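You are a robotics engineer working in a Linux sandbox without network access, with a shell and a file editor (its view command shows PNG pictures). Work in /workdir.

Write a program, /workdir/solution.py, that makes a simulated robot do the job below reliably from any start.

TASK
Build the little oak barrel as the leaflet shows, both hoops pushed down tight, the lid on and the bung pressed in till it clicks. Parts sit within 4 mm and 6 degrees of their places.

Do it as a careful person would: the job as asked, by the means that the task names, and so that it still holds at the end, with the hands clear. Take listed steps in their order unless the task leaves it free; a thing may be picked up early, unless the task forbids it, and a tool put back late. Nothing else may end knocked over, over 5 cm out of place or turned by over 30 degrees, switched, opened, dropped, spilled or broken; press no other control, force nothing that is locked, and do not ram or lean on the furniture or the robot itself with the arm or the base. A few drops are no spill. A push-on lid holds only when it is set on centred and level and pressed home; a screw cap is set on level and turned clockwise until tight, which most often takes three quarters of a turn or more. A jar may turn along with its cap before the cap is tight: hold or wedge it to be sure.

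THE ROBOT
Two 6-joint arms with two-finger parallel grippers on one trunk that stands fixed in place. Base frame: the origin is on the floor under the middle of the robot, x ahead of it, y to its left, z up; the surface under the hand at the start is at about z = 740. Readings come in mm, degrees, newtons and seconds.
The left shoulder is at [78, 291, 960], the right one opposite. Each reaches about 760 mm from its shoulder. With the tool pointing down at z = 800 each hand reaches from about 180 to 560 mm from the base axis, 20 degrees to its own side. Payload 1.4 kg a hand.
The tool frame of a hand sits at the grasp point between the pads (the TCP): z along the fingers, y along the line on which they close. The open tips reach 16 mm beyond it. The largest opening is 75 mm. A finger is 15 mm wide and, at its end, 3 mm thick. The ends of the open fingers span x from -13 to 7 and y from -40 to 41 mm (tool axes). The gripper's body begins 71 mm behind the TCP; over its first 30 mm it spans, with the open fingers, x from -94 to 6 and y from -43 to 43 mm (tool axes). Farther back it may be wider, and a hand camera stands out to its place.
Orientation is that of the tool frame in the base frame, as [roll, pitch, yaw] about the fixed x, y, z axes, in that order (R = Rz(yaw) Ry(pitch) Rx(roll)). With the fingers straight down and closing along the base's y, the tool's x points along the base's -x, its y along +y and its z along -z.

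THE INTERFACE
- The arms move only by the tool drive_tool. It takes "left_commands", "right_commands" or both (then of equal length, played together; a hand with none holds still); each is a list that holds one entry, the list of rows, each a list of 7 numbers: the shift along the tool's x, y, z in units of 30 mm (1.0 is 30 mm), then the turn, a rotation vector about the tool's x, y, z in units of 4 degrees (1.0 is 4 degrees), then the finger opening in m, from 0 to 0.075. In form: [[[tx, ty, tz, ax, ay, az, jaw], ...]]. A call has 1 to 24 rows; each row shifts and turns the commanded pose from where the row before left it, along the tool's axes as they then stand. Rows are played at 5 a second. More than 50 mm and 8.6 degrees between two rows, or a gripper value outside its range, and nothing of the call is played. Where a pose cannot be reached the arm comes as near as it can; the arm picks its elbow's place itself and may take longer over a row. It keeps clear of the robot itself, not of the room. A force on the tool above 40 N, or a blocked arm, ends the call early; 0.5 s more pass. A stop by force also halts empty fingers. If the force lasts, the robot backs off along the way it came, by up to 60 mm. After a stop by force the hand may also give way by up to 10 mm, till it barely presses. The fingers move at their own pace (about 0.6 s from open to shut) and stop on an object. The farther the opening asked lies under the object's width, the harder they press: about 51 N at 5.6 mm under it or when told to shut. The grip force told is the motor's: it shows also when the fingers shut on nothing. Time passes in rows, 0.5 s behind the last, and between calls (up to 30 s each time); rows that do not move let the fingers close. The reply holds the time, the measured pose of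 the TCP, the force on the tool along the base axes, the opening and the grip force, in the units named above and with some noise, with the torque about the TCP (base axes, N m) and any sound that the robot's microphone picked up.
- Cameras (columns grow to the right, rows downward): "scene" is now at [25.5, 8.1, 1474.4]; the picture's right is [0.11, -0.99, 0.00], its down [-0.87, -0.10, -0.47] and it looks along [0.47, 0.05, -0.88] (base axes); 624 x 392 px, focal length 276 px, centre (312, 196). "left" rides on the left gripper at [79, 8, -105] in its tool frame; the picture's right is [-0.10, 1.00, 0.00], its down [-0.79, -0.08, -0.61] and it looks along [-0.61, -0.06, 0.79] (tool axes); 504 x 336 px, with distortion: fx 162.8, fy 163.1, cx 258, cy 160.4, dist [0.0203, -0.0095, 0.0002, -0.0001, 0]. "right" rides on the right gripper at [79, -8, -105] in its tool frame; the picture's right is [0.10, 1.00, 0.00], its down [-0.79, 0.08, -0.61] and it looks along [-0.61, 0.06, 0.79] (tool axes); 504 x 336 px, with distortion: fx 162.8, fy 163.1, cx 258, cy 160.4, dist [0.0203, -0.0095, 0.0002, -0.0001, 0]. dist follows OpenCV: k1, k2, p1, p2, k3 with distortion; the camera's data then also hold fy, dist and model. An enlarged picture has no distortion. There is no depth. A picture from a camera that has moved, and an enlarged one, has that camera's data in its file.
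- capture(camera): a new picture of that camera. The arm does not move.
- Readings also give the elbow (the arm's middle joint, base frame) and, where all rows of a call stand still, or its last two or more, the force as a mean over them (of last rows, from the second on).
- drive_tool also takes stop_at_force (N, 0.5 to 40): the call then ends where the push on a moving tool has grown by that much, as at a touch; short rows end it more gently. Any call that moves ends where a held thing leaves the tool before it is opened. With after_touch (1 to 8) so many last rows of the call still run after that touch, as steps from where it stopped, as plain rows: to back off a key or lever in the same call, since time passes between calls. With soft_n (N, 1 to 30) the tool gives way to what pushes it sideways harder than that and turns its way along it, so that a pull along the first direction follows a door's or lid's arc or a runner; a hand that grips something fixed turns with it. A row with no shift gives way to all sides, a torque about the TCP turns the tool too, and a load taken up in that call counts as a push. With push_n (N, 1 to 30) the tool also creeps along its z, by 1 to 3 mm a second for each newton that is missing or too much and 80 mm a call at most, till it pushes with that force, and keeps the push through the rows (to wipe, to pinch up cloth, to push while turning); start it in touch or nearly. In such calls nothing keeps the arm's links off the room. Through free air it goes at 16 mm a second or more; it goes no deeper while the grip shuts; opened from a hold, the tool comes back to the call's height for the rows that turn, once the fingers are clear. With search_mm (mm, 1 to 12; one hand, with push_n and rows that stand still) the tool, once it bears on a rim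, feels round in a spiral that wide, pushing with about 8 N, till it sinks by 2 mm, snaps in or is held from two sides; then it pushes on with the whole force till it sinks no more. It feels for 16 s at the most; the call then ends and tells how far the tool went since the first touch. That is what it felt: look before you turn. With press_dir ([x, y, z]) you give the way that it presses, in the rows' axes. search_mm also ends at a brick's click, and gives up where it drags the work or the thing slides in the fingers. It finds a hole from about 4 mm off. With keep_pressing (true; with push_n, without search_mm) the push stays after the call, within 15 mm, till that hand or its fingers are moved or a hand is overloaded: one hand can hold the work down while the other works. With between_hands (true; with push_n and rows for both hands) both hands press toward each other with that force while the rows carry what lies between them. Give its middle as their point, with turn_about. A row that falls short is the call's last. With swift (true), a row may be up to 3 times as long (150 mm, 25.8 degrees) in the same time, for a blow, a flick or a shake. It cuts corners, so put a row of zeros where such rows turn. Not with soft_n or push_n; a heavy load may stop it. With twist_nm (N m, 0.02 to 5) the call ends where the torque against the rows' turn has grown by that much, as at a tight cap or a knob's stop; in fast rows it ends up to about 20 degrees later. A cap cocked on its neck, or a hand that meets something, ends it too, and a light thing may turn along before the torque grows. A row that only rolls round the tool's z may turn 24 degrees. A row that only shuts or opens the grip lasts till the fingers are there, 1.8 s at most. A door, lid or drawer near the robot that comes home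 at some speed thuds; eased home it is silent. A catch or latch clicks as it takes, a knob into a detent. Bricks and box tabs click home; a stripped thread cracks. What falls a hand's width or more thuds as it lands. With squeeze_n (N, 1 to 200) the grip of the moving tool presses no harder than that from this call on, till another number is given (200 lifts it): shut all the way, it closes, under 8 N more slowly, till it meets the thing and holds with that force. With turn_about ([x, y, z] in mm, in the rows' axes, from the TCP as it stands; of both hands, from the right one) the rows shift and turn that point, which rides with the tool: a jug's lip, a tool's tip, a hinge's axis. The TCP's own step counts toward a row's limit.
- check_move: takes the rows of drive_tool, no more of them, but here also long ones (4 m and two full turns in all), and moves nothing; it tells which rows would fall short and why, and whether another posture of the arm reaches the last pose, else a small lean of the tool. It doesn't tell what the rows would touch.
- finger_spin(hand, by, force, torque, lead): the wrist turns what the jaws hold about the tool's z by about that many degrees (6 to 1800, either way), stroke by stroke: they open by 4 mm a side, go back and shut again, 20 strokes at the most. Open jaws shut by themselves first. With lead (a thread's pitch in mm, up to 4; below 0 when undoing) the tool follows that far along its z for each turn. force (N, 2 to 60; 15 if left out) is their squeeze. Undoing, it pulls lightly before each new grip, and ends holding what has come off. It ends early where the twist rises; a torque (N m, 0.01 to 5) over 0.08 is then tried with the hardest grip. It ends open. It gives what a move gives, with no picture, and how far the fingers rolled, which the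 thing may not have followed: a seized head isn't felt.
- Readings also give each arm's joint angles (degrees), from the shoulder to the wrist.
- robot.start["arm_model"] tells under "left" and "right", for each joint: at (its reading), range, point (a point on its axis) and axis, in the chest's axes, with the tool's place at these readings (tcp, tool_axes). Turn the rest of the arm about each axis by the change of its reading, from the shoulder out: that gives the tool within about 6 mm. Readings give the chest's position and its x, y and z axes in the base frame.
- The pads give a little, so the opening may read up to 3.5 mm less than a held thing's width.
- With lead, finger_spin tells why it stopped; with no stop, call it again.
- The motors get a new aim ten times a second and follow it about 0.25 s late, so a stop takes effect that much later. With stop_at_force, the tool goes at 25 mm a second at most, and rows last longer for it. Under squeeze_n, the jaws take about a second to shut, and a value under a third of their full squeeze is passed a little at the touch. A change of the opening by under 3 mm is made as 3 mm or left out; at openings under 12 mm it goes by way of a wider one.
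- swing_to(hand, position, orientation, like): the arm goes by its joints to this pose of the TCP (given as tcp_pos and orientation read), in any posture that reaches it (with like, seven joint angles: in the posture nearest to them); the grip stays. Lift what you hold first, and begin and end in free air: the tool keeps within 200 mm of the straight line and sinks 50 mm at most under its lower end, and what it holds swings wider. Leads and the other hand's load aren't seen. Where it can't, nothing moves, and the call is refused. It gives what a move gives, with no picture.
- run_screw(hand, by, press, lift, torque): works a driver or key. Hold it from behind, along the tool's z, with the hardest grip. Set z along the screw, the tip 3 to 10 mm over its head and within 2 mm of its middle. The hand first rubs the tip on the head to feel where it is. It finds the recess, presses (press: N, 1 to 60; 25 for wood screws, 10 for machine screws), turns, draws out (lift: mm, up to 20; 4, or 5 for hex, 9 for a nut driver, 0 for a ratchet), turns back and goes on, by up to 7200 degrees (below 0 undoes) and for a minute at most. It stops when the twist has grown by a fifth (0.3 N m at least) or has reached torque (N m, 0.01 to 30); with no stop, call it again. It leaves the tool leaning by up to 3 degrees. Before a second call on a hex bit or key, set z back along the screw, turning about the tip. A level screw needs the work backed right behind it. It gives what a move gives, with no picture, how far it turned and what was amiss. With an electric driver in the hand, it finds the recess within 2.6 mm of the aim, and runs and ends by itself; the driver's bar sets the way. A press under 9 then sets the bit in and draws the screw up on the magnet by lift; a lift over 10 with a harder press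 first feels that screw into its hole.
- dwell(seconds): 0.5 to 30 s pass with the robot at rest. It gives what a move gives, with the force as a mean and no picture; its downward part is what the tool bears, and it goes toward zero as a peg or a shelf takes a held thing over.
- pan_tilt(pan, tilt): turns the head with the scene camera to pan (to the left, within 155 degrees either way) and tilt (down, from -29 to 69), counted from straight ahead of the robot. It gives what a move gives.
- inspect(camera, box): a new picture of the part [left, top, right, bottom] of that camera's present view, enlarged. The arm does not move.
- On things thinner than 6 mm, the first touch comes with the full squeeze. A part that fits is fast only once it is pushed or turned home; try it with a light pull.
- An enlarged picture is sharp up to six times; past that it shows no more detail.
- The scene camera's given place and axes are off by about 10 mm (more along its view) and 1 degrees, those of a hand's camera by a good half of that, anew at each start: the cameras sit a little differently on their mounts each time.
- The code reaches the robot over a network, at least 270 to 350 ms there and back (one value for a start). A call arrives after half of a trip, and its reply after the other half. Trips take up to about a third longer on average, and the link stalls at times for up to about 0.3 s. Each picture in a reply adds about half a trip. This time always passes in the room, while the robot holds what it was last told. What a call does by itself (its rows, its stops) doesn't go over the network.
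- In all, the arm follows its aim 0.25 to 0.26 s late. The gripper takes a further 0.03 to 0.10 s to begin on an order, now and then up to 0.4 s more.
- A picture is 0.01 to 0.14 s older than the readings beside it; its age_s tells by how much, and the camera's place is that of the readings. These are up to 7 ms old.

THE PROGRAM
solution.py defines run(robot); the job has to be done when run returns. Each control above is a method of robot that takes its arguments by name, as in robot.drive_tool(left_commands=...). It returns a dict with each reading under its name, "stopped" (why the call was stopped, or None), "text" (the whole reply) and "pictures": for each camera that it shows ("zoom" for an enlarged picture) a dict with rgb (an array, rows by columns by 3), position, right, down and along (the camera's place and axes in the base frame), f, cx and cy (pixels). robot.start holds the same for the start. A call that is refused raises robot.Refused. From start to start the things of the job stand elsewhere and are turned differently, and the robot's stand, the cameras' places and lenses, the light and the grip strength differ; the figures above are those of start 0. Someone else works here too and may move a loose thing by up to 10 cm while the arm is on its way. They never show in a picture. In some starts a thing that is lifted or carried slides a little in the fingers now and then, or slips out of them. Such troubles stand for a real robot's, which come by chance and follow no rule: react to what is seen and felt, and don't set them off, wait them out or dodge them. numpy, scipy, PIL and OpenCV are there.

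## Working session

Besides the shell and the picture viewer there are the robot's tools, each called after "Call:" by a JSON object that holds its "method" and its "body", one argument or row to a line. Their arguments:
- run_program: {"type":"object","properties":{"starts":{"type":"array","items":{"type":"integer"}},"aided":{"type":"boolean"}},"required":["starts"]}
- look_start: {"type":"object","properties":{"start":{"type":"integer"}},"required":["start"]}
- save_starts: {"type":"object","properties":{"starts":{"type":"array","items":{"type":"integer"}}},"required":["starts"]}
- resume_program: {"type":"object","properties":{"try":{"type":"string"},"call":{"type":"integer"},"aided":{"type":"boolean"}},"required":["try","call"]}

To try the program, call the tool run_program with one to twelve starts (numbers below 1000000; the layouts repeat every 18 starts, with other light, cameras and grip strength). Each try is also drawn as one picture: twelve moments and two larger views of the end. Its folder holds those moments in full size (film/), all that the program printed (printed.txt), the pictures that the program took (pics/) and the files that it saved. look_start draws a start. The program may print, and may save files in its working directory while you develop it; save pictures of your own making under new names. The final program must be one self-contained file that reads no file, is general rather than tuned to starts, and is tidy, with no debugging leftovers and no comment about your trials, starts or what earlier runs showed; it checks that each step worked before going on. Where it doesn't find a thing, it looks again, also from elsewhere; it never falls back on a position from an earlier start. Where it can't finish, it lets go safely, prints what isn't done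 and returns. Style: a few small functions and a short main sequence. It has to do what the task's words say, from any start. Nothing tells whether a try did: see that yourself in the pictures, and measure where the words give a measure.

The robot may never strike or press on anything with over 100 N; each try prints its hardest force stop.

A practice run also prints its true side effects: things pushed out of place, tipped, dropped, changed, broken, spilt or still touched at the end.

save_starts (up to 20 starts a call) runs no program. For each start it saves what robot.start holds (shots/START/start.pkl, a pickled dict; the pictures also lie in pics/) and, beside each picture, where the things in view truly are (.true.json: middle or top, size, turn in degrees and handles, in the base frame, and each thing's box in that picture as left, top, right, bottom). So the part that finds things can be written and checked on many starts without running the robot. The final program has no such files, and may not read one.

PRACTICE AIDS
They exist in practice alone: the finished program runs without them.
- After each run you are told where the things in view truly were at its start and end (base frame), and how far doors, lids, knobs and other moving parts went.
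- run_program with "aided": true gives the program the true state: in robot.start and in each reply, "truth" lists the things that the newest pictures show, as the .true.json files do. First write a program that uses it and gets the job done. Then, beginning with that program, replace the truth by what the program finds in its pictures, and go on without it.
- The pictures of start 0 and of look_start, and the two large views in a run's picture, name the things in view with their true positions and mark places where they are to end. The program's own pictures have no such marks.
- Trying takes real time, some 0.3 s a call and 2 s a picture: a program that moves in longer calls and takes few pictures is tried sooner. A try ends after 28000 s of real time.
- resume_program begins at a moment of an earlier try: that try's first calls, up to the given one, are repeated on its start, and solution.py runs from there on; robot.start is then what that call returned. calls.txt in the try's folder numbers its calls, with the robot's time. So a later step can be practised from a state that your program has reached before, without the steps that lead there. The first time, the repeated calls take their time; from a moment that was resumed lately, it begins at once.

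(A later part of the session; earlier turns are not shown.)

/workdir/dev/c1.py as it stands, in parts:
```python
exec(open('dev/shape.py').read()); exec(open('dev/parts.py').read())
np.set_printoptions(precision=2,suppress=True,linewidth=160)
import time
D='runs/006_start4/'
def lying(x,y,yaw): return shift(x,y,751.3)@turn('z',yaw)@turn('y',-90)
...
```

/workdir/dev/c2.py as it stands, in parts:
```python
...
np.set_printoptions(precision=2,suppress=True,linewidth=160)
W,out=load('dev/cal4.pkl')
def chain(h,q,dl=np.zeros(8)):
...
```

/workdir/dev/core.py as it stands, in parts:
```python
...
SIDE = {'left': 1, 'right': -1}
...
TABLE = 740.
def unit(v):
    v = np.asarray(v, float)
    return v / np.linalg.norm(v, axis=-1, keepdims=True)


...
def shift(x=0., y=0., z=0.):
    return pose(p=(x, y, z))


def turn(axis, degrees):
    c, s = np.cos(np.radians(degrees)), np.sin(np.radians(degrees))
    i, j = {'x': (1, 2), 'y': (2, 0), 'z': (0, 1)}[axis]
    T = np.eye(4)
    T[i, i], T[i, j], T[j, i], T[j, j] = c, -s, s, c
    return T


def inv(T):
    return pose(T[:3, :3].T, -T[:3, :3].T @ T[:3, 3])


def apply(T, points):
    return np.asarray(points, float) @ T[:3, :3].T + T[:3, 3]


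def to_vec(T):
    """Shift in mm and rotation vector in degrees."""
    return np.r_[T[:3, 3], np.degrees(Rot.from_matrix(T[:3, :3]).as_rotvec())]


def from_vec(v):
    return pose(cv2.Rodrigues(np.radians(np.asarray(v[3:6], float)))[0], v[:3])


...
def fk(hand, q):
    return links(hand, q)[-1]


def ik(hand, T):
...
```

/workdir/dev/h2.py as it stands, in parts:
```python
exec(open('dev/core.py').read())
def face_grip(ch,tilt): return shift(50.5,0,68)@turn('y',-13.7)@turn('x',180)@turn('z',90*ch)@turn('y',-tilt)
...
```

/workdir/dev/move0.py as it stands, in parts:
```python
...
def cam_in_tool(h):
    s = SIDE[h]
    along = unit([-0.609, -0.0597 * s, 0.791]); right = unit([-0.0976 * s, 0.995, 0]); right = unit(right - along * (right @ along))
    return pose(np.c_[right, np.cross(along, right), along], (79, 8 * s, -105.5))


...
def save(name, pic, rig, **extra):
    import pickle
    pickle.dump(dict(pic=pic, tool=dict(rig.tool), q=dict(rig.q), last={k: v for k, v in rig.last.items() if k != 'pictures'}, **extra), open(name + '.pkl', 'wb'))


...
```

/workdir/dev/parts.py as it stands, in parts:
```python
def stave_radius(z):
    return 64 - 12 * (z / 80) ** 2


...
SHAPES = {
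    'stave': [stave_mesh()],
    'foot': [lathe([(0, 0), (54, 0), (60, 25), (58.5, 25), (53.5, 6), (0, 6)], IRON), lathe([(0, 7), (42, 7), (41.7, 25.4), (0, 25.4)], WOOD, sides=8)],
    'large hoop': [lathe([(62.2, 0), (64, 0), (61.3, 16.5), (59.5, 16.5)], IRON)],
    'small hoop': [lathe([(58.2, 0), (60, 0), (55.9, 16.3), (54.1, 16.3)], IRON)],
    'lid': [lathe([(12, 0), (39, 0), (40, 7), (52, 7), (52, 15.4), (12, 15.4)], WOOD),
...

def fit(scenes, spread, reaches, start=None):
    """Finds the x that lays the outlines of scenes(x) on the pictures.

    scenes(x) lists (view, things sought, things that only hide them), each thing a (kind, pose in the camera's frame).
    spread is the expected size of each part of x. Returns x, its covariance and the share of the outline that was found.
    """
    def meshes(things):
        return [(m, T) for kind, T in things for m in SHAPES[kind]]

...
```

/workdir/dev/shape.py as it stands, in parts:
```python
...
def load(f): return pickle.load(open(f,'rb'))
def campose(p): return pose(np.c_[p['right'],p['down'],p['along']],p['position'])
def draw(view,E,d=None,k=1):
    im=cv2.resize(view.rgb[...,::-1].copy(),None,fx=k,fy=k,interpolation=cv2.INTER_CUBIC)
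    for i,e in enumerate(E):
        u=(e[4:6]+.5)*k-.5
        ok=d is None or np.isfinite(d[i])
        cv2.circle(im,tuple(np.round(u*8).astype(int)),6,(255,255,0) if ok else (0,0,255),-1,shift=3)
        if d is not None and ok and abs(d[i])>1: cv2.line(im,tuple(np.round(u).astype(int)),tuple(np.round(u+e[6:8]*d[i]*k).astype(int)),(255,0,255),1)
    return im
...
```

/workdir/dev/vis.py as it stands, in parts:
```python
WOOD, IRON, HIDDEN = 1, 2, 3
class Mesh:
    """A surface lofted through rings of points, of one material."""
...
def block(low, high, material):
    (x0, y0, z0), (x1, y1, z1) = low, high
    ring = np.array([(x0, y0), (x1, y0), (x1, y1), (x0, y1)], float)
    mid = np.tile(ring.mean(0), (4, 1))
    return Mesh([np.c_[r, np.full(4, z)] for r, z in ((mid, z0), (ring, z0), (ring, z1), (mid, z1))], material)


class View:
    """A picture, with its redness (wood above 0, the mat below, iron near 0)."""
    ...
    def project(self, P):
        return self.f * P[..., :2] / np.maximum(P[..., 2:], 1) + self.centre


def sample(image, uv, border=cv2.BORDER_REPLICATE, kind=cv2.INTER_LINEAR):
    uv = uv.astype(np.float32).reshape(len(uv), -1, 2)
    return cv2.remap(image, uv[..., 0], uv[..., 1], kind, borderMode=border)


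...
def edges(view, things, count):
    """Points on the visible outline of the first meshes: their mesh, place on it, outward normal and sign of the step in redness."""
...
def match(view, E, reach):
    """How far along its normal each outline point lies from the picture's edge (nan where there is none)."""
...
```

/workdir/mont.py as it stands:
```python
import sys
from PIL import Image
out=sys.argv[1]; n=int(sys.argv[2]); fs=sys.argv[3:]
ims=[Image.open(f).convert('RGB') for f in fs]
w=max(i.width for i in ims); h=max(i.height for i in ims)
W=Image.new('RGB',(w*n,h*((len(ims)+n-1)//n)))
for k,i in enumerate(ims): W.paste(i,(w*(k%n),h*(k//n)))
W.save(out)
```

View /workdir/pics/a.png

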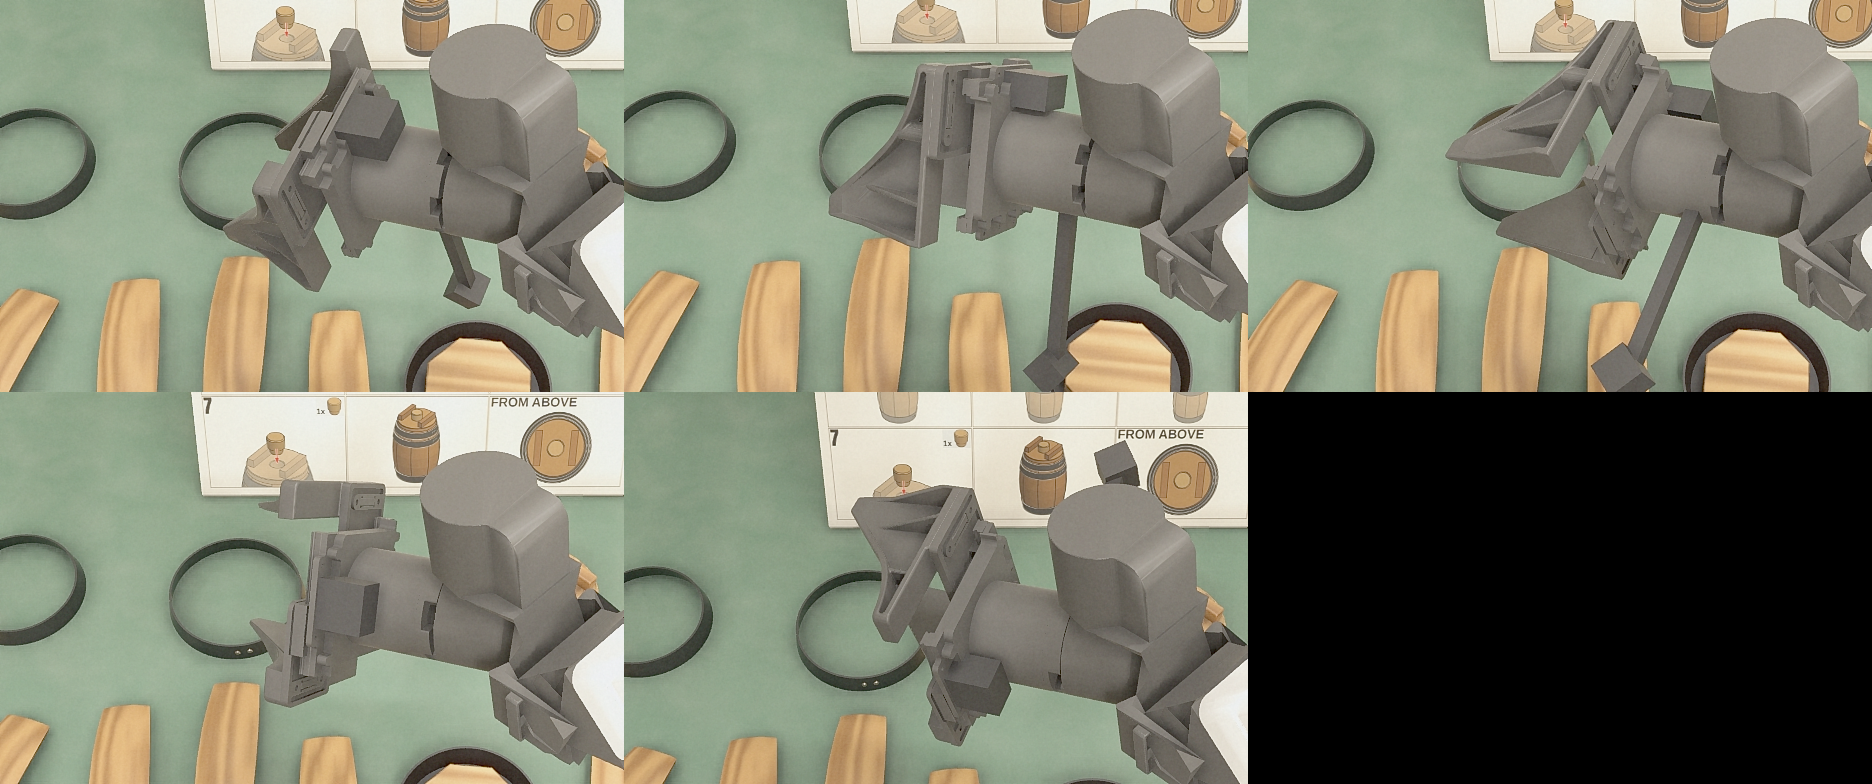

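```bash
cd /workdir; python3 - <<'E'
s=open('dev/parts.py').read()
open('dev/parts.py','w').write(s[:s.index('def fit(')])
E
cat > dev/world.py <<'E'

JOINT_AXES = 'zyyyxz'


def joint_steps(hand, q):
    s = SIDE[hand]
    return [turn('z', -s * q[0]), shift(20) @ turn('y', q[1]), shift(z=264) @ turn('y', q[2]),
            shift(-60, 0, 245) @ turn('y', q[3]), shift(z=74) @ turn('x', s * (90 - q[4])), turn('z', -s * q[5])]


class World:
    """Where everything truly is: one Kalman filter over the errors of the arms and cameras and the poses of the parts."""

    def __init__(self):
        self.local, self.parent, self.slot, self.P = {}, {}, {}, np.zeros((0, 0))
        self.q, self.gap, self.head = {}, {}, np.eye(4)
        self.add('scene', np.eye(4), [8, 8, 12, 1, 1, 1])
        for hand in SIDE:
            self.add(hand + ' base', np.eye(4), [8, 8, 8, 1, 1, 1])
            for i, axis in enumerate(JOINT_AXES):
                self.add(f'{hand} {i}', np.eye(4), [1, 1, 1] + [2 if a == axis else .2 for a in 'xyz'])
            self.add(hand + ' play', np.eye(4), PLAY)
            self.add(hand + ' camera', np.eye(4), [5, 5, 8, .8, .8, .8])

    def add(self, name, T, spread, axes=np.eye(3)):
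        if name not in self.slot:
            self.slot[name] = slice(len(self.P), len(self.P) + 6)
            self.P = np.pad(self.P, (0, 6))
        self.local[name] = T
        self.P[self.slot[name]] = self.P[:, self.slot[name]] = 0
        self.loosen(name, spread, axes)

    def loosen(self, name, spread, axes=np.eye(3)):
        A = np.kron(np.eye(2), axes) * spread
        self.P[self.slot[name], self.slot[name]] += A @ A.T

    def put(self, name, T, spread, parent=None):
        """Sets a part at the pose T, with that spread along and about the base's axes, riding on parent."""
        self.add(name, inv(self.pose(parent)) @ T, spread, T[:3, :3].T)
        self.parent[name] = parent

    def moved(self, hand, q, gap):
        keep = np.exp(-(np.abs(q - self.q.get(hand, q)).max() / 40) ** .7)
        name = hand + ' play'
        self.local[name] = from_vec(keep * to_vec(self.local[name]))
        self.P[self.slot[name]] *= keep
        self.P[:, self.slot[name]] *= keep
        self.loosen(name, np.sqrt(1 - keep ** 2) * np.array(PLAY))
        self.q[hand], self.gap[hand] = q, gap

    def chain(self, name, q=None):
        """The pose of a hand, camera or part, and the uncertain frames that it hangs on."""
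        if name is None:
            return np.eye(4), []
        if name in SIDE:
            steps = list(zip([f'{name} {i}' for i in range(6)], joint_steps(name, self.q[name] if q is None else q)))
            steps.insert(4, (name + ' play', np.eye(4)))
            T, frames = np.eye(4), []
            for frame, step in [(name + ' base', shift(60, 300 * SIDE[name], 960))] + steps:
                T = T @ step @ self.local[frame]
                frames.append((frame, T))
            return T @ shift(44, 0, 166.3), frames
        if name == 'scene':
            T, frames = self.head, []
        elif name.endswith(' camera'):
            T, frames = self.chain(name[:-7])
            T = T @ cam_in_tool(name[:-7])
        else:
            T, frames = self.chain(self.parent[name])
        T = T @ self.local[name]
        return T, frames + [(name, T)]

    def pose(self, name):
        return self.chain(name)[0]

    def reading_for(self, hand, T):
        """The pose that the hand must read to be truly at T."""
        R = T
        for _ in range(3):
            q = ik(hand, R)
            if q is None:
                break
            R = R @ inv(self.chain(hand, q)[0]) @ T
        return R

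    def things(self, sought):
        """All meshes with their poses and the frames they hang on, those sought first."""
        out = []
        for name in list(sought) + [n for n in [*self.parent, *SIDE] if n not in sought]:
            T, frames = self.chain(name)
            if name in SIDE:
                out += [(name, mesh, T @ shift(y=s * self.gap[name] / 2), frames) for s, mesh in FINGERS.items()]
            else:
                out += [(name, mesh, T, frames) for mesh in SHAPES[name.rstrip(' 0123456789')]]
        for hand in SIDE:
            frames = dict(self.chain(hand)[1])
            out += [(None, mesh, frames[f'{hand} {i}'], []) for i, mesh in LIMBS]
        return out

    def measure(self, view, camera, sought):
        """The visible outline points of the things sought, their owners, and how they shift with each unknown."""
        C, own = self.chain(camera)
        things = self.things(sought)
        E = edges(view, [(m, inv(C) @ T) for _, m, T, _ in things], sum(t[0] in sought for t in things))
        J = np.zeros((len(E), len(self.P)))
        for k, (_, _, T, frames) in enumerate(things):
            on = E[:, 0] == k
            if not on.any():
                continue
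            P = apply(T, E[on, 1:4])
            c, n = apply(inv(C), P), E[on, 6:8]
            g = np.c_[n, -(n * c[:, :2]).sum(1) / c[:, 2]] * view.f / c[:, 2:] @ C[:3, :3].T
            for sign, group in ((1, frames), (-1, own)):
                for name, F in group:
                    a = g @ F[:3, :3]
                    J[on, self.slot[name]] += sign * np.c_[a, np.radians(np.cross(apply(inv(F), P), a))]
        return E, np.array([things[int(k)][0] for k in E[:, 0]]), J

    def fit(self, view, camera, sought):
        """Lays the outlines on the picture. Returns the new frames and covariance, and the share of each outline found."""
        before, x, reach, P = dict(self.local), np.zeros(len(self.P)), None, self.P
        for last in range(14):
            E, owner, J = self.measure(view, camera, sought)
            if len(E) < 10:
                break
            if reach is None:
                reach = np.clip(2.5 * np.percentile(np.sqrt((J @ self.P * J).sum(1)), 80), 6, 70)
            d = match(view, E, reach)
            ok = np.isfinite(d)
            used = np.abs(J).max(0) > 1e-9
            A, d, step = J[ok][:, used], d[ok], np.zeros(len(x))
            for scale in np.geomspace(reach, max(reach / 6, .5), 6):
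                w = (1 + ((d - A @ step[used]) / scale) ** 2) ** -2 / max(reach / 2, 1.5) ** 2
                H = A.T @ (A * w[:, None])
                gain = self.P[:, used] @ np.linalg.inv(np.eye(len(H)) + H @ self.P[np.ix_(used, used)])
                step = gain @ (A.T @ (w * (d + A @ x[used]))) - x
            x, P = x + step, self.P - gain @ H @ self.P[used]
            self.local = {n: T @ from_vec(x[self.slot[n]]) for n, T in before.items()}
            if reach <= 3:
                break
            reach = max(reach * .65, 3)
        E, owner, _ = self.measure(view, camera, sought)
        good = np.abs(match(view, E, 3)) < 1.2 if len(E) else np.zeros(0)
        share = {n: good[owner == n].mean() if (owner == n).sum() >= 12 else None for n in sought}
        self.debug = E
        after, self.local = self.local, before
        return after, (P + P.T) / 2, share

    def see(self, view, camera, sought, least=.5):
        """Updates the filter from a picture, leaving out the things that aren't where they were thought. Returns the shares found."""
        sought, shares = list(sought), {}
        while sought:
            local, P, share = self.fit(view, camera, sought)
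            shares.update(share)
            poor = [n for n in sought if share[n] is not None and share[n] < least]
            if not poor:
                self.local, self.P = local, P
                break
            sought = [n for n in sought if n not in poor]
        return shares
E
cat >> dev/parts.py <<'E'

PLAY = [1, 1, 1, .25, .25, .25]


def finger(side, rows=((16, 1, 5, 2), (4, -10, 7, 5), (-20, -32, 6, 15), (-45, -60, 6, 25))):
    rings = [np.array([(a, 0, z), (b, 0, z), (b, side * t, z), (a, side * t, z)], float) for z, a, b, t in rows]
    return Mesh([0 * rings[0] + rings[0].mean(0), *rings, 0 * rings[0] + rings[-1].mean(0)], IRON)


FINGERS = {s: finger(s) for s in (1, -1)}
LIMBS = [(1, block((-40, -45, 0), (40, 45, 290), HIDDEN)), (2, block((-95, -40, -30), (-20, 40, 250), HIDDEN)),
         (3, block((-35, -40, -35), (75, 40, 110), HIDDEN)), (5, block((-35, -35, 0), (35, 35, 90), HIDDEN)),
         (5, block((-50, -50, 85), (48, 50, 112), HIDDEN))]
E
cat > dev/off.py <<'E'
exec(open('dev/shape.py').read()); exec(open('dev/parts.py').read()); exec(open('dev/world.py').read())
np.set_printoptions(precision=2,suppress=True,linewidth=160)
import time
def feed(w,d):
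    for h in SIDE: w.moved(h,ik(h,d['tool'][h]),d['last'][h+'_finger_gap'])
E
cat > dev/c4.py <<'E'
exec(open('dev/off.py').read())
W,out=load('dev/cal4.pkl'); D='runs/006_start4/'
w=World(); names=[]
for i,(k,T) in enumerate(W):
    n=f'{k} {i}'; w.put(n,T,[.5,.5,.3,.2,.2,1]); names.append(n)
for n in('sceneL','sceneR'):
    d=load(D+n+'.pkl'); feed(w,d); w.head=campose(d['pic']); t=time.time(); sh=w.see(View(d['pic']),'scene',names); print(time.time()-t,{k:v and round(v,2) for k,v in sh.items()})
for h in SIDE:
    for i,f in enumerate(sorted(glob.glob(D+h+'*.pkl'))):
        d=load(f); feed(w,d); A=w.pose(h+' camera'); t=time.time(); sh=w.see(View(d['pic']),h+' camera',names,.4)
        if i<8 or i%6==0: print(f[-11:-4],to_vec(inv(A)@w.pose(h+' camera')),round(time.time()-t,1),[v and round(float(v),1) for v in sh.values()])
    print(to_vec(w.local[h+' camera']),np.sqrt(np.diag(w.P)[w.slot[h+' camera']]))
pickle.dump(w.__dict__,open('dev/w4.pkl','wb'))
E
python3 dev/c4.py | sed 's/np.float64//g'
```

```text
0.20560050010681152 {'stave 0': (0.99), 'stave 1': None, 'stave 2': None, 'stave 3': None, 'stave 4': (1.0), 'stave 5': (0.99), 'stave 6': (0.99), 'stave 7': (0.99), 'foot 8': (0.86), 'large hoop 9': (0.9), 'small hoop 10': (0.87), 'lid 11': (0.94), 'bung 12': None}
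0.09884333610534668 {'stave 0': (0.99), 'stave 1': (0.99), 'stave 2': (0.98), 'stave 3': (1.0), 'stave 4': (1.0), 'stave 5': (0.99), 'stave 6': None, 'stave 7': None, 'foot 8': (0.87), 'large hoop 9': (0.94), 'small hoop 10': None, 'lid 11': (0.94), 'bung 12': (0.88)}
/left00 [ 0.   -2.21 10.38 -0.63  2.55 -1.42] 0.4 [0.7, 0.8, 0.8, 0.9, 1.0, 1.0, 1.0, None, 0.6, 0.6, None, 0.9, 0.8]
/left01 [13.24  2.52  2.55  1.06  0.58  0.88] 0.3 [0.8, 0.5, 0.4, 0.7, 1.0, 1.0, 1.0, 0.6, 0.6, 0.9, 0.9, 0.9, 0.9]
/left02 [-3.06 -1.22  1.3   0.17 -0.   -0.15] 0.1 [1.0, 1.0, 1.0, 0.9, 1.0, None, None, None, 0.5, None, None, 1.0, None]
/left03 [-0.52 -0.1   1.09 -0.17 -0.1   0.22] 0.1 [0.7, 0.5, None, 0.4, 1.0, 1.0, 1.0, None, 0.5, None, None, 1.0, None]
/left04 [ 0.37 -0.34  0.44  0.17 -0.34 -0.35] 0.1 [None, None, None, None, None, 1.0, 1.0, 1.0, None, 0.9, 0.9, None, None]
left04a [ 0.12  0.09  0.88 -0.07  0.14 -0.13] 0.1 [None, None, None, None, None, 1.0, 1.0, 1.0, None, 0.9, 0.9, None, None]
left04b [-0.15 -0.05 -0.72  0.06 -0.13 -0.03] 0.1 [None, None, None, None, None, 1.0, 1.0, 1.0, None, 0.9, 0.9, None, None]
/left05 [ 0.59  0.8  -0.04  0.06  0.18  0.14] 0.3 [0.5, 0.7, 0.6, 0.6, 1.0, 1.0, 0.4, None, 0.7, 0.9, 0.3, 0.9, None]
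left09a [-0.32  0.29  0.47 -0.07  0.08 -0.09] 0.1 [None, None, None, None, 1.0, 1.0, 1.0, 1.0, None, 0.9, 1.0, None, None]
/left14 [ 0.01 -0.7  -0.45 -0.18 -0.02  0.2 ] 0.1 [1.0, 0.6, 0.6, 0.5, 1.0, 1.0, 1.0, 0.9, 0.8, 0.9, None, 0.8, 0.9]
/left18 [-0.61 -0.41  0.19  0.09  0.14  0.06] 0.1 [None, None, None, None, None, 1.0, 1.0, 0.7, None, 0.9, 0.9, None, None]
/left22 [-1.07  0.39 -0.72  0.09 -0.31 -0.08] 0.1 [0.6, 0.5, 0.8, 0.9, None, None, None, None, 0.8, None, None, 1.0, 0.8]
/left26 [-1.41 -0.03 -0.47 -0.04 -0.32 -0.3 ] 0.1 [None, None, None, None, 1.0, 1.0, 1.0, 1.0, None, 0.9, 0.9, None, None]
[ 5.02 -0.22 12.11  0.37  0.95  0.02] [1.73 1.29 1.46 0.2  0.46 0.58]
right00 [-4.58 -8.36  6.57 -3.09  0.4  -2.6 ] 0.3 [1.0, 0.9, 0.8, 0.9, 1.0, None, None, None, 0.7, 1.0, None, 1.0, 0.9]
right01 [-6.13 -0.92 -3.01  1.4  -0.66 -0.15] 0.2 [None, None, None, None, 1.0, 1.0, 1.0, 1.0, 0.9, 0.9, 0.7, None, None]
right02 [-2.57 -0.11  0.71 -0.42  0.31  0.31] 0.3 [1.0, None, None, None, 1.0, 1.0, 1.0, (0.0), 0.8, 0.9, None, 0.9, None]
right03 [ 0.78 -1.2   3.29 -0.26  0.37  0.14] 0.2 [1.0, 1.0, 1.0, 1.0, 0.6, 0.6, 0.6, 0.9, 0.7, 0.9, 0.9, 0.9, 0.9]
right04 [-1.07 -0.57  0.03 -0.09  0.07 -0.04] 0.1 [1.0, 1.0, None, None, 0.7, 0.7, 0.6, 0.7, 0.9, 1.0, 0.8, 0.9, 0.7]
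ight04a [-0.47 -0.03 -0.03 -0.04 -0.11 -0.01] 0.1 [1.0, 1.0, None, None, 0.6, 0.7, 0.6, 0.7, 0.9, 1.0, None, 0.9, 0.7]
ight04b [ 0.31 -0.06 -0.05  0.03  0.13 -0.07] 0.2 [1.0, 1.0, None, None, 0.6, 0.6, 0.6, 0.6, 0.9, 1.0, 0.9, 0.9, 0.6]
right05 [-2.02  1.22 -0.14  0.03  0.06 -0.24] 0.1 [1.0, 1.0, None, None, 0.6, 0.6, 0.7, None, 0.7, 1.0, 1.0, 1.0, None]
ight09a [-0.14  0.02 -0.44  0.11  0.04 -0.01] 0.1 [1.0, 1.0, 1.0, 1.0, None, None, None, None, None, None, None, 1.0, 0.9]
right14 [-0.19 -0.11  0.3   0.09  0.01 -0.08] 0.1 [1.0, 1.0, 1.0, None, 0.6, 0.6, 0.7, 0.9, 0.7, 0.9, None, 0.9, 0.9]
right18 [-0.47 -0.09 -0.    0.06  0.02 -0.05] 0.2 [1.0, 1.0, 1.0, 0.9, None, None, None, None, 1.0, 0.9, None, 1.0, 1.0]
right22 [ 0.02 -0.12 -0.25  0.08  0.08  0.12] 0.1 [1.0, 1.0, 1.0, 0.9, None, None, None, None, 0.9, 1.0, None, 0.5, 0.9]
right26 [-0.7   0.12 -0.89  0.06 -0.18 -0.22] 0.2 [0.6, 1.0, 1.0, None, 0.6, 0.7, 0.8, 0.8, 0.5, 0.9, (0.0), 0.9, None]
[-2.53 -4.3   0.52  0.19  0.09  0.05] [1.81 1.33 1.46 0.2  0.46 0.57]
```

```bash
cd /workdir; cat > dev/f1.py <<'E'
exec(open('dev/off.py').read())
w=World(); w.__dict__.update(load('dev/w4.pkl'))
ims=[]
for f,cam,ys in[('008_start4/side1','scene',(1,-1)),('008_start4/side2','scene',(1,-1)),('007_start4/own75','right camera',(1,-1))]:
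    d=load(f'runs/{f}.pkl'); feed(w,d); v=View(d['pic'])
    if cam=='scene': w.head=campose(d['pic'])
    T=inv(w.pose(cam))@w.pose('right')
    for s in ys:
        X,Z=np.meshgrid(np.arange(-70,20,.2),np.arange(-55,25,.2))
        uv=v.project(apply(T,np.stack([X,0*X+37.5*s,Z],-1))).astype(np.float32)
        im=cv2.remap(v.rgb[...,::-1].copy(),uv[...,0],uv[...,1],cv2.INTER_CUBIC); im=(255*(im/255.)**.5).astype(np.uint8)
        im[25::50,::4]=(0,0,255); im[::4,::50]=(0,0,255); im[275]=(255,0,0); im[:,350]=(255,0,0)
        ims.append(im)
cv2.imwrite('pics/a.png',np.vstack([np.hstack(ims[0::2]),np.hstack(ims[1::2])]))
E
python3 dev/f1.py
```

```text
(no output)
```

View /workdir/pics/a.png

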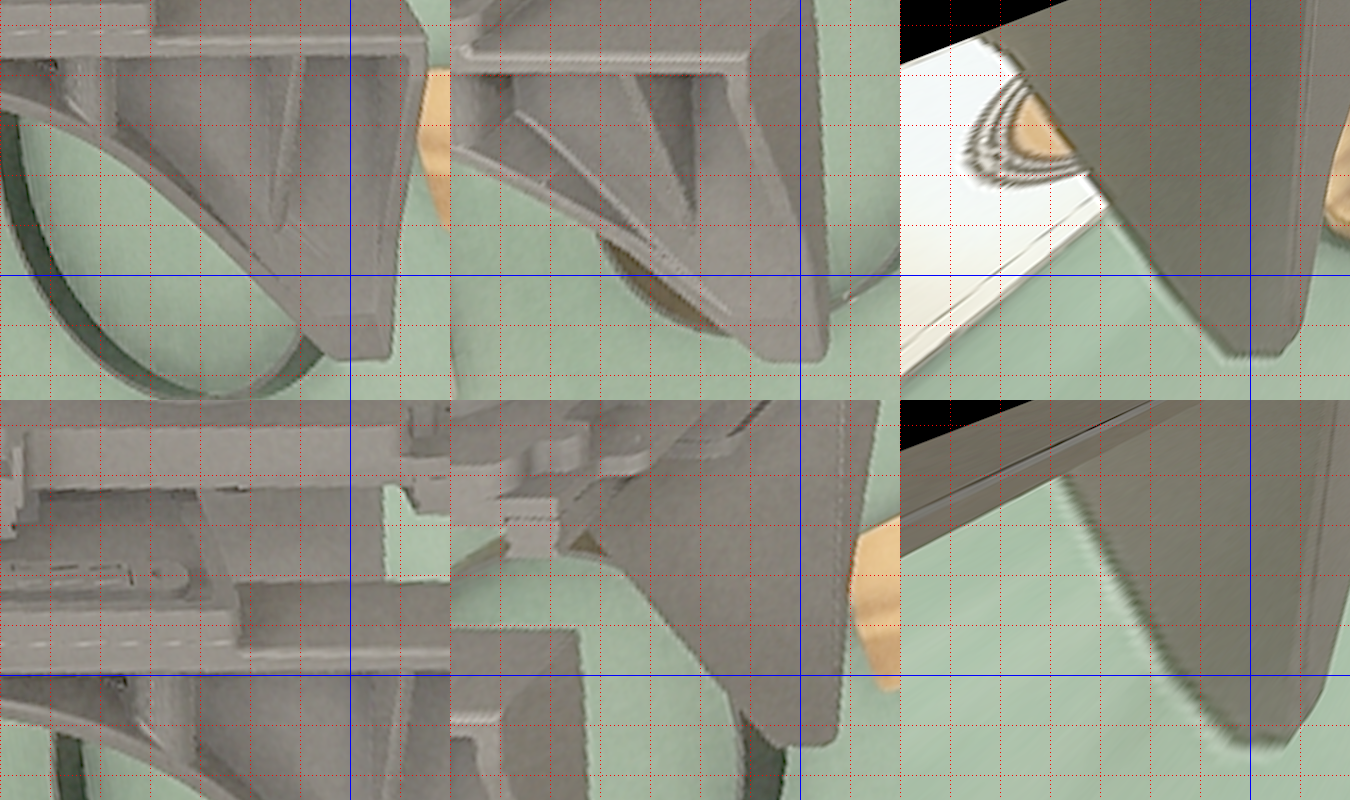

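```bash
cd /workdir; cat > dev/f2.py <<'E'
exec(open('dev/off.py').read())
w=World(); w.__dict__.update(load('dev/w4.pkl'))
ZS=(16,13,1,-12,-30)
def fing(p,side):
    rings=[np.array([(a,side*i,z),(b,side*i,z),(b,side*t,z),(a,side*t2,z)],float) for z,(a,b,i,t,t2) in zip(ZS,p.reshape(-1,5))]
    return Mesh([0*rings[0]+rings[0].mean(0),*rings,0*rings[0]+rings[-1].mean(0)],IRON)
p0=np.array([(-4.5,5.5,0,1.5,1.5),(-7,6.7,0,2.5,2.5),(-17,7.5,0,5,5),(-28,9,.5,12,12),(-43,11,1,22,22)],float).ravel()
sig=np.array([(.5,.5,.2,1,1),(1,.5,.2,1,1),(1.5,.5,.3,2,2),(2,.7,1,4,4),(3,1,2,6,6)]).ravel()
shots=[]
for g in(75,40,12,0):
    d=load(f'runs/007_start4/own{g}.pkl'); feed(w,d); shots.append((View(d['pic']),inv(w.pose('right camera'))@w.pose('right'),d['last']['right_finger_gap']))
print([s[2] for s in shots])
x=np.zeros(31)
def th(x,T,g): 
    p=p0+x[:25]; return [(fing(p,s),T@from_vec(x[25:])@shift(y=s*g/2)) for s in(1,-1)]
for reach in(14,10,6,4,3,3,3):
    F=[]
    for v,T,g in shots:
        t=th(x,T,g); E=edges(v,t,2); E=E[E[:,3]>-29.9]; d=match(v,E,reach); ok=np.isfinite(d); E=E[ok]; d=d[ok]
        idx=np.zeros(len(E),int); tt=np.zeros(len(E))
        for k in(0,1):
            a=t[k][0]; A=np.r_[a.quads[:,:,[0,1]].reshape(-1,2,3),a.quads[:,:,[0,3]].reshape(-1,2,3)]; s=E[:,0]==k; D=A[:,1]-A[:,0]
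            u=np.clip(((E[s,None,1:4]-A[:,0])*D).sum(2)/np.maximum((D*D).sum(1),1e-9),0,1); i=np.linalg.norm(A[:,0]+u[...,None]*D-E[s,None,1:4],axis=2).argmin(1); idx[s]=i; tt[s]=u[np.arange(s.sum()),i]
        F.append((E,d,idx,tt))
    def res(x):
        out=[x[:25]/sig,x[25:]/[1.5,1.5,1.5,.3,.4,.5]]
        for (v,T,g),(E,d,idx,tt) in zip(shots,F):
            for k,(a,M) in enumerate(th(x,T,g)):
                A=np.r_[a.quads[:,:,[0,1]].reshape(-1,2,3),a.quads[:,:,[0,3]].reshape(-1,2,3)]; s=E[:,0]==k
                P=A[idx[s],0]*(1-tt[s,None])+A[idx[s],1]*tt[s,None]
                r=((v.project(apply(M,P))-E[s,4:6])*E[s,6:8]).sum(1)-d[s]; out.append(np.sign(r)*np.sqrt(np.log1p((r/max(reach/5,.5))**2)))
        return np.concatenate(out)
    x=least_squares(res,x,max_nfev=15).x
print((p0+x[:25]).reshape(-1,5),x[25:])
ims=[]
for v,T,g in shots:
    E=edges(v,th(x,T,g),2); E=E[E[:,3]>-29.9]; d=match(v,E,3); print(len(d),np.isfinite(d).sum(),np.nanmedian(np.abs(d))); ims.append(draw(v,E,d))
cv2.imwrite('pics/a.png',np.vstack([np.hstack(ims[:2]),np.hstack(ims[2:])]))
E
python3 dev/f2.py
```

```text
[75.0, 40.0, 12.1, 0.0]
[[ -4.47   6.36   0.14   2.56   1.5 ]
 [ -6.65   7.03   0.01   3.11   2.5 ]
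 [-17.15   7.24   0.02   5.17   5.  ]
 [-28.72   7.77   0.82   7.19  12.  ]
 [-44.     9.62   1.77  12.73  22.  ]] [-0.17 -0.34  0.22 -0.07  0.46 -0.14]
94 74 0.08609570405998251
94 84 0.05636442916094678
99 99 0.12731344508700626
47 40 2.2052358391832803
```

View /workdir/pics/a.png

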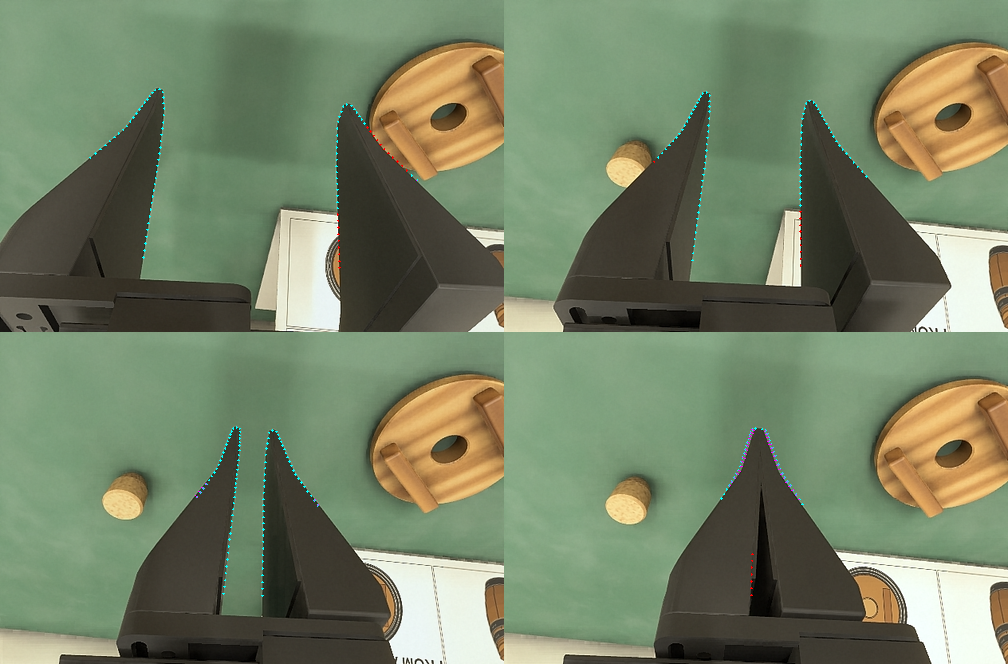

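```bash
cd /workdir; python3 - <<'E'
s=open('dev/parts.py').read()
a=s.index('def finger('); b=s.index('FINGERS =')
s=s[:a]+'''def finger(side):
    rows = ((16, -4.5, 6.4, .1, 2.5, 1.5), (13, -6.7, 7, 0, 3.1, 2.5), (1, -17.2, 7.2, 0, 5.2, 5), (-12, -28.7, 7.8, .8, 7.2, 12),
            (-30, -44, 9.6, 1.8, 12.7, 22), (-45, -58, 11, 2.5, 18, 28))
    rings = [np.array([(a, i, z), (b, i, z), (b, t, z), (a, u, z)]) * (1, side, 1) for z, a, b, i, t, u in rows]
    return Mesh([0 * rings[0] + rings[0].mean(0), *rings, 0 * rings[0] + rings[-1].mean(0)], IRON)


'''+s[b:]
open('dev/parts.py','w').write(s)
s=open('dev/core.py').read()
s+='''

def cam_in_tool(hand):
    s = SIDE[hand]
    along = unit([-.609, -.0597 * s, .791])
    right = unit(np.cross(np.cross(along, [-.0976 * s, .995, 0]), along))
    return pose(np.c_[right, np.cross(along, right), along], (79, 8 * s, -105.5))


def down(x, y, z, yaw=0., pitch=0.):
    """Fingers down with the camera behind them, heading yaw, and swung forward by pitch."""
    return shift(x, y, z) @ turn('z', yaw) @ turn('y', 180 - pitch)


def between(A, B, t):
    v = to_vec(inv(A) @ B)
    return A @ from_vec(v * t)
'''
open('dev/core.py','w').write(s)
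E
cat > dev/rig.py <<'E'

class Trouble(Exception):
    """A step that didn't work."""


class Rig:
    """The robot, moved and read in true coordinates."""

    def __init__(self, robot):
        self.robot, self.world, self.jaw = robot, World(), {h: 75. for h in SIDE}
        self.lens = {c: dict(p, size=np.array(p['rgb'].shape[1::-1])) for c, p in robot.start['pictures'].items()}
        self.note(robot.start)

    def note(self, reply):
        self.reply = reply
        self.read = {h: pose(Rot.from_euler('xyz', reply[h + '_orientation'], degrees=True).as_matrix(), reply[h + '_tcp_pos']) for h in SIDE}
        for h in SIDE:
            q = ik(h, self.read[h])
            told = np.delete(reply[h + '_joint angles'], 2)
            self.world.moved(h, q if q is not None and np.abs(q - told).max() < 1 else told, reply[h + '_finger_gap'])
        return reply

    def play(self, paths, settle=1, **options):
        """Takes the hands through lists of read poses, one for each row."""
        n = max(map(len, paths.values())) + settle
        rows = {}
        for h, path in paths.items():
            path = [self.read[h], *path]
            path += path[-1:] * (n + 1 - len(path))
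            rows[h] = [[*map(float, to_vec(inv(a) @ b) / [30, 30, 30, 4, 4, 4]), self.jaw[h] / 1000] for a, b in zip(path, path[1:])]
        for i in range(0, n, 24):
            reply = self.note(self.robot.drive_tool(**{h + '_commands': [r[i:i + 24]] for h, r in rows.items()}, **options))
            if reply['stopped']:
                break
        return reply

    def path(self, hand, goals, straight=False, mm=40., deg=7.5):
        """Read poses that lead through true poses, by the joints or in straight lines."""
        A, out = self.read[hand], []
        for goal in goals:
            B = self.world.reading_for(hand, goal)
            qa, qb = ik(hand, A), ik(hand, B)
            if qb is None:
                raise Trouble(f'the {hand} hand cannot reach {goal[:3, 3].round()}')
            at = (lambda t: between(A, B, t)) if straight or qa is None else (lambda t: fk(hand, qa + (qb - qa) * t))
            fine = [at(t) for t in np.linspace(0, 1, 9)]
            steps = np.array([to_vec(inv(a) @ b) for a, b in zip(fine, fine[1:])])
            n = int(8 * max(np.linalg.norm(steps[:, :3], axis=1).max() / mm, np.linalg.norm(steps[:, 3:], axis=1).max() / deg)) + 1
            out += [at((i + 1) / n) for i in range(n)]
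            A = B
        return out

    def swing(self, **goals):
        return self.play({h: self.path(h, g if isinstance(g, list) else [g]) for h, g in goals.items()})

    def slide(self, hand, *goals, mm=15., deg=4., **options):
        return self.play({hand: self.path(hand, goals, True, mm, deg)}, **options)

    def grip(self, hand, jaw, **options):
        self.jaw[hand] = jaw
        return self.play({hand: []}, settle=3, **options)[hand + '_finger_gap']

    def picture(self, camera, points=None, border=10):
        """An enlarged picture of the part of a camera's view that holds the points."""
        lens = self.lens[camera.split()[0]]
        low, high = np.zeros(2), lens['size']
        if points is not None:
            c = apply(inv(self.world.pose(camera)), points)
            uv = lens['f'] * c[:, :2] / np.maximum(c[:, 2:], 1) + (lens['cx'], lens['cy'])
            low, high = np.clip(uv.min(0) - border, 0, lens['size']), np.clip(uv.max(0) + border, 0, lens['size'])
        half = lens['size'] / 2 * np.clip(((high - low) / lens['size']).max(), 1 / 6, .98)
        middle = np.clip((low + high) / 2, half, lens['size'] - half)
        pic = self.robot.inspect(camera=camera.split()[0], box=[*map(float, middle - half), *map(float, middle + half)])['pictures']['zoom']
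        if camera == 'scene':
            self.world.head = pose(np.c_[pic['right'], pic['down'], pic['along']], pic['position'])
        return View(pic)

    def look(self, camera, *names, border=10):
        """Looks at some parts, and at whatever else is in the picture. Returns whether those parts were where expected."""
        view = self.picture(camera, np.concatenate([self.world.points(n) for n in names]), border)
        shares = self.world.see(view, camera, self.world.parent)
        return all((shares[n] or 0) >= .5 for n in names)
E
cat > dev/find.py <<'E'

GRID, CORNER = 2., np.array([130., -700.])


def kind_of(name):
    return name.rstrip(' 0123456789')


def resting(kind, x, y, yaw):
    T = shift(x, y, TABLE) @ turn('z', yaw)
    return T @ shift(z=11.4) @ turn('y', -90) if kind == 'stave' else T


def top_view(world, views):
    """Masks of wood, iron and mat as seen from above, from pictures of the head camera."""
    x, y = np.meshgrid(CORNER[0] + GRID * np.arange(330), CORNER[1] + GRID * np.arange(700), indexing='ij')
    c = apply(inv(world.pose('scene')), np.stack([x, y, 0 * x + TABLE + 14], -1))
    tone, light = np.zeros((2, *x.shape), np.float32)
    for view in views:
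        uv = view.project(c)
        inside = ((uv > 0) & (uv < np.array(view.size[::-1]) - 1)).all(-1)
        mat_light = np.median(view.light[view.tone < -.1]) if (view.tone < -.1).any() else 100
        tone[inside], light[inside] = sample(view.tone, uv)[inside], sample(view.light, uv)[inside] / mat_light
    wood, iron = (tone > .17) & (light > .3), (light > 0) & (light < .55) & (tone < .17)
    return [m.astype(np.float32) for m in (wood, iron, (tone < -.08) & ~iron)]


def spots(kind, wood, iron, mat):
    """Likely (x, y, yaw) of parts of one kind, the best first."""
    u, v = np.mgrid[-50:51, -50:51] * GRID
    r = np.hypot(u, v)

    def mean(mask, where):
        return cv2.filter2D(mask, -1, (where / where.sum()).astype(np.float32), borderType=cv2.BORDER_CONSTANT)

    yaws = [0]
    if kind == 'stave':
        yaws, scores = range(-90, 90, 6), []
        for a in np.radians(yaws):
            along, across = np.abs(u * np.cos(a) + v * np.sin(a)), np.abs(v * np.cos(a) - u * np.sin(a))
            body = np.maximum(along - 80, across - .383 * stave_radius(np.minimum(along, 80)))
            scores.append(mean(wood, body < -1) * mean(1 - wood, (body > 1) & (body < 8)))
    elif kind == 'foot':
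        scores = [mean(wood, r < 38) * mean(1 - wood - mat, (r > 48) & (r < 57))]
    elif kind == 'lid':
        scores = [mean(wood, (r > 16) & (r < 50)) * mean(1 - wood, (r > 56) & (r < 64))]
    elif kind == 'bung':
        scores = [mean(wood, r < 13) * mean(mat, (r > 24) & (r < 32))]
    else:
        scores = [np.minimum(1.3 * mean(iron, (r > 55) & (r < 64)), 1) * mean(mat, r < 44) * (.5 + .5 * mean(mat, (r > 72) & (r < 80)))]
    score, best = np.max(scores, 0), np.argmax(scores, 0)
    out = []
    while score.max() > .35 and len(out) < 14:
        i, j = np.unravel_index(score.argmax(), score.shape)
        out.append((*(CORNER + GRID * np.array([i, j])), yaws[best[i, j]]))
        cv2.circle(score, (int(j), int(i)), 18, 0, -1)
    return out
E
python3 - <<'E'
s=open('/workdir/dev/world.py').read()
s=s.replace('''    def reading_for(''','''    def points(self, name):
        return apply(self.pose(name), np.concatenate([m.V[:, ::3].reshape(-1, 3) for m in SHAPES[kind_of(name)]]))

    def reading_for(''').replace("name.rstrip(' 0123456789')","kind_of(name)")
open('/workdir/dev/world.py','w').write(s)
E
cat > dev/e4.py <<'E'

def run(robot):
    import pickle
    rig = Rig(robot)
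    w = rig.world
    rig.swing(**{h: [shift(z=max(0, 940 - w.pose(h)[2, 3])) @ w.pose(h), down(150, 560 * s, 990, 70 * s, 10)] for h, s in SIDE.items()})
    rig.note(robot.pan_tilt(pan=0, tilt=62))
    pics = []
    p = robot.capture(camera='scene')['pictures']['scene']
    w.head = pose(np.c_[p['right'], p['down'], p['along']], p['position'])
    views = [rig.picture('scene', [(x, y + d, 750) for x in (160, 720) for d in (-200, 200)], 0) for y in (-430, 430, 0)]
    pickle.dump((w.__dict__, [v.__dict__ for v in views]), open('survey.pkl', 'wb'))
E
cat dev/core.py dev/vis.py dev/parts.py dev/world.py dev/find.py dev/rig.py dev/e4.py > solution.py
```

```text
(no output)
```

Call:
{"method": "run_program", "body": {
  "starts": [7,10,15]
}}

```text
start 7: the program ran to its end; ended at 9 s after 6 calls; force stops 0; side effects: none; picture: runs/009_start7/film.png
truly, at the start (base frame, mm): barrel foot middle [460.0, 101.0, 752.0], turned 88.0 degrees; oak stave middle [297.0, -58.0, 751.0], turned -147.0 degrees; oak stave middle [281.0, -140.0, 751.0], turned -155.0 degrees; oak stave middle [282.0, -227.0, 751.0], turned -172.0 degrees; oak stave middle [255.0, -346.0, 751.0], turned 151.0 degrees; oak stave middle [286.0, 171.0, 751.0], turned -144.0 degrees; oak stave middle [302.0, 275.0, 751.0], turned -144.0 degrees; oak stave middle [286.0, 358.0, 751.0], turned 121.0 degrees; oak stave middle [274.0, 498.0, 751.0], turned 138.0 degrees; large hoop middle [503.0, 280.0, 748.0], turned 150.0 degrees; small hoop middle [456.0, 530.0, 748.0], turned -68.0 degrees; barrel lid middle [473.0, -51.0, 755.0], turned 114.0 degrees; cork bung middle [313.0, 66.0, 755.0], turned 28.0 degrees
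truly, at the end (base frame, mm): barrel foot middle [460.0, 101.0, 752.0], turned 88.0 degrees; oak stave middle [297.0, -58.0, 751.0], turned -147.0 degrees; oak stave middle [281.0, -140.0, 751.0], turned -155.0 degrees; oak stave middle [282.0, -227.0, 751.0], turned -172.0 degrees; oak stave middle [255.0, -346.0, 751.0], turned 151.0 degrees; oak stave middle [286.0, 171.0, 751.0], turned -144.0 degrees; oak stave middle [302.0, 275.0, 751.0], turned -144.0 degrees; oak stave middle [286.0, 358.0, 751.0], turned 121.0 degrees; oak stave middle [274.0, 498.0, 751.0], turned 138.0 degrees; large hoop middle [503.0, 280.0, 748.0], turned 150.0 degrees; small hoop middle [456.0, 530.0, 748.0], turned -68.0 degrees; barrel lid middle [473.0, -51.0, 755.0], turned 114.0 degrees; cork bung middle [313.0, 66.0, 755.0], turned 28.0 degrees; folded teal t-shirt middle [353.0, -681.0, 771.0], turned -89.0 degrees; folded teal t-shirt middle [344.0, -678.0, 750.0], turned -91.0 degrees

start 10: the program ran to its end; ended at 8 s after 6 calls; force stops 0; side effects: none; picture: runs/009_start10/film.png
truly, at the start (base frame, mm): barrel foot middle [453.0, 155.0, 752.0], turned -108.0 degrees; oak stave middle [283.0, 11.0, 751.0], turned -169.0 degrees; oak stave middle [293.0, -87.0, 751.0], turned -152.0 degrees; oak stave middle [268.0, -178.0, 751.0], turned -166.0 degrees; oak stave middle [291.0, -304.0, 751.0], turned 150.0 degrees; oak stave middle [277.0, 241.0, 751.0], turned -158.0 degrees; oak stave middle [261.0, 339.0, 751.0], turned -136.0 degrees; oak stave middle [275.0, 423.0, 751.0], turned 122.0 degrees; oak stave middle [259.0, 515.0, 751.0], turned 172.0 degrees; large hoop middle [493.0, 312.0, 748.0], turned -180.0 degrees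; small hoop middle [464.0, 490.0, 748.0], turned 175.0 degrees; barrel lid middle [455.0, -18.0, 755.0], turned -95.0 degrees; cork bung middle [407.0, -190.0, 755.0], turned 13.0 degrees; barrel leaflet middle [688.0, 94.0, 873.0], turned -89.0 degrees
truly, at the end (base frame, mm): barrel foot middle [453.0, 155.0, 752.0], turned -108.0 degrees; oak stave middle [283.0, 11.0, 751.0], turned -169.0 degrees; oak stave middle [293.0, -87.0, 751.0], turned -152.0 degrees; oak stave middle [268.0, -178.0, 751.0], turned -166.0 degrees; oak stave middle [291.0, -304.0, 751.0], turned 150.0 degrees; oak stave middle [277.0, 241.0, 751.0], turned -158.0 degrees; oak stave middle [261.0, 339.0, 751.0], turned -136.0 degrees; oak stave middle [275.0, 423.0, 751.0], turned 122.0 degrees; oak stave middle [259.0, 515.0, 751.0], turned 172.0 degrees; large hoop middle [493.0, 312.0, 748.0], turned -180.0 degrees; small hoop middle [464.0, 490.0, 748.0], turned 175.0 degrees; barrel lid middle [455.0, -18.0, 755.0], turned -95.0 degrees; cork bung middle [407.0, -190.0, 755.0], turned 13.0 degrees; folded teal t-shirt middle [353.0, -631.0, 771.0], turned -89.0 degrees; folded teal t-shirt middle [344.0, -628.0, 750.0], turned -91.0 degrees

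start 15: the program ran to its end; ended at 7 s after 6 calls; force stops 0; side effects: none; picture: runs/009_start15/film.png
truly, at the start (base frame, mm): barrel foot middle [273.0, -37.0, 752.0], turned -7.0 degrees; oak stave middle [304.0, -159.0, 751.0], turned -163.0 degrees; oak stave middle [273.0, -242.0, 751.0], turned -151.0 degrees; oak stave middle [248.0, -328.0, 751.0], turned -167.0 degrees; oak stave middle [275.0, -406.0, 751.0], turned 152.0 degrees; oak stave middle [270.0, 93.0, 751.0], turned -154.0 degrees; oak stave middle [317.0, 193.0, 751.0], turned -154.0 degrees; oak stave middle [244.0, 277.0, 751.0], turned 118.0 degrees; oak stave middle [271.0, 354.0, 751.0], turned 166.0 degrees; large hoop middle [462.0, 59.0, 748.0], turned 163.0 degrees; small hoop middle [459.0, 360.0, 748.0], turned -85.0 degrees; barrel lid middle [474.0, -214.0, 755.0], turned -110.0 degrees; cork bung middle [414.0, -536.0, 755.0], turned 64.0 degrees; barrel leaflet middle [666.0, -55.0, 873.0], turned -90.0 degrees
truly, at the end (base frame, mm): barrel foot middle [273.0, -37.0, 752.0], turned -7.0 degrees; oak stave middle [304.0, -159.0, 751.0], turned -163.0 degrees; oak stave middle [273.0, -242.0, 751.0], turned -151.0 degrees; oak stave middle [248.0, -328.0, 751.0], turned -167.0 degrees; oak stave middle [275.0, -406.0, 751.0], turned 152.0 degrees; oak stave middle [270.0, 93.0, 751.0], turned -154.0 degrees; oak stave middle [317.0, 193.0, 751.0], turned -154.0 degrees; oak stave middle [244.0, 277.0, 751.0], turned 118.0 degrees; oak stave middle [271.0, 354.0, 751.0], turned 166.0 degrees; large hoop middle [462.0, 59.0, 748.0], turned 163.0 degrees; small hoop middle [459.0, 360.0, 748.0], turned -85.0 degrees; barrel lid middle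 [474.0, -214.0, 755.0], turned -110.0 degrees; cork bung middle [414.0, -536.0, 755.0], turned 64.0 degrees; folded teal t-shirt middle [353.0, -781.0, 771.0], turned -89.0 degrees; folded teal t-shirt middle [344.0, -778.0, 750.0], turned -91.0 degrees
```

```bash
cd /workdir; ls -d runs/* | tail -3; python3 mont.py pics/a.png 3 $(for d in $(ls -d runs/* | tail -3); do ls -r $d/pics/*zoom*.png; done); python3 -c "
from PIL import Image
i=Image.open('/workdir/pics/a.png'); i.resize((i.width*2//3,i.height*2//3),Image.LANCZOS).save('/workdir/pics/a.png')"
```

```text
runs/009_start10
runs/009_start15
runs/009_start7
```

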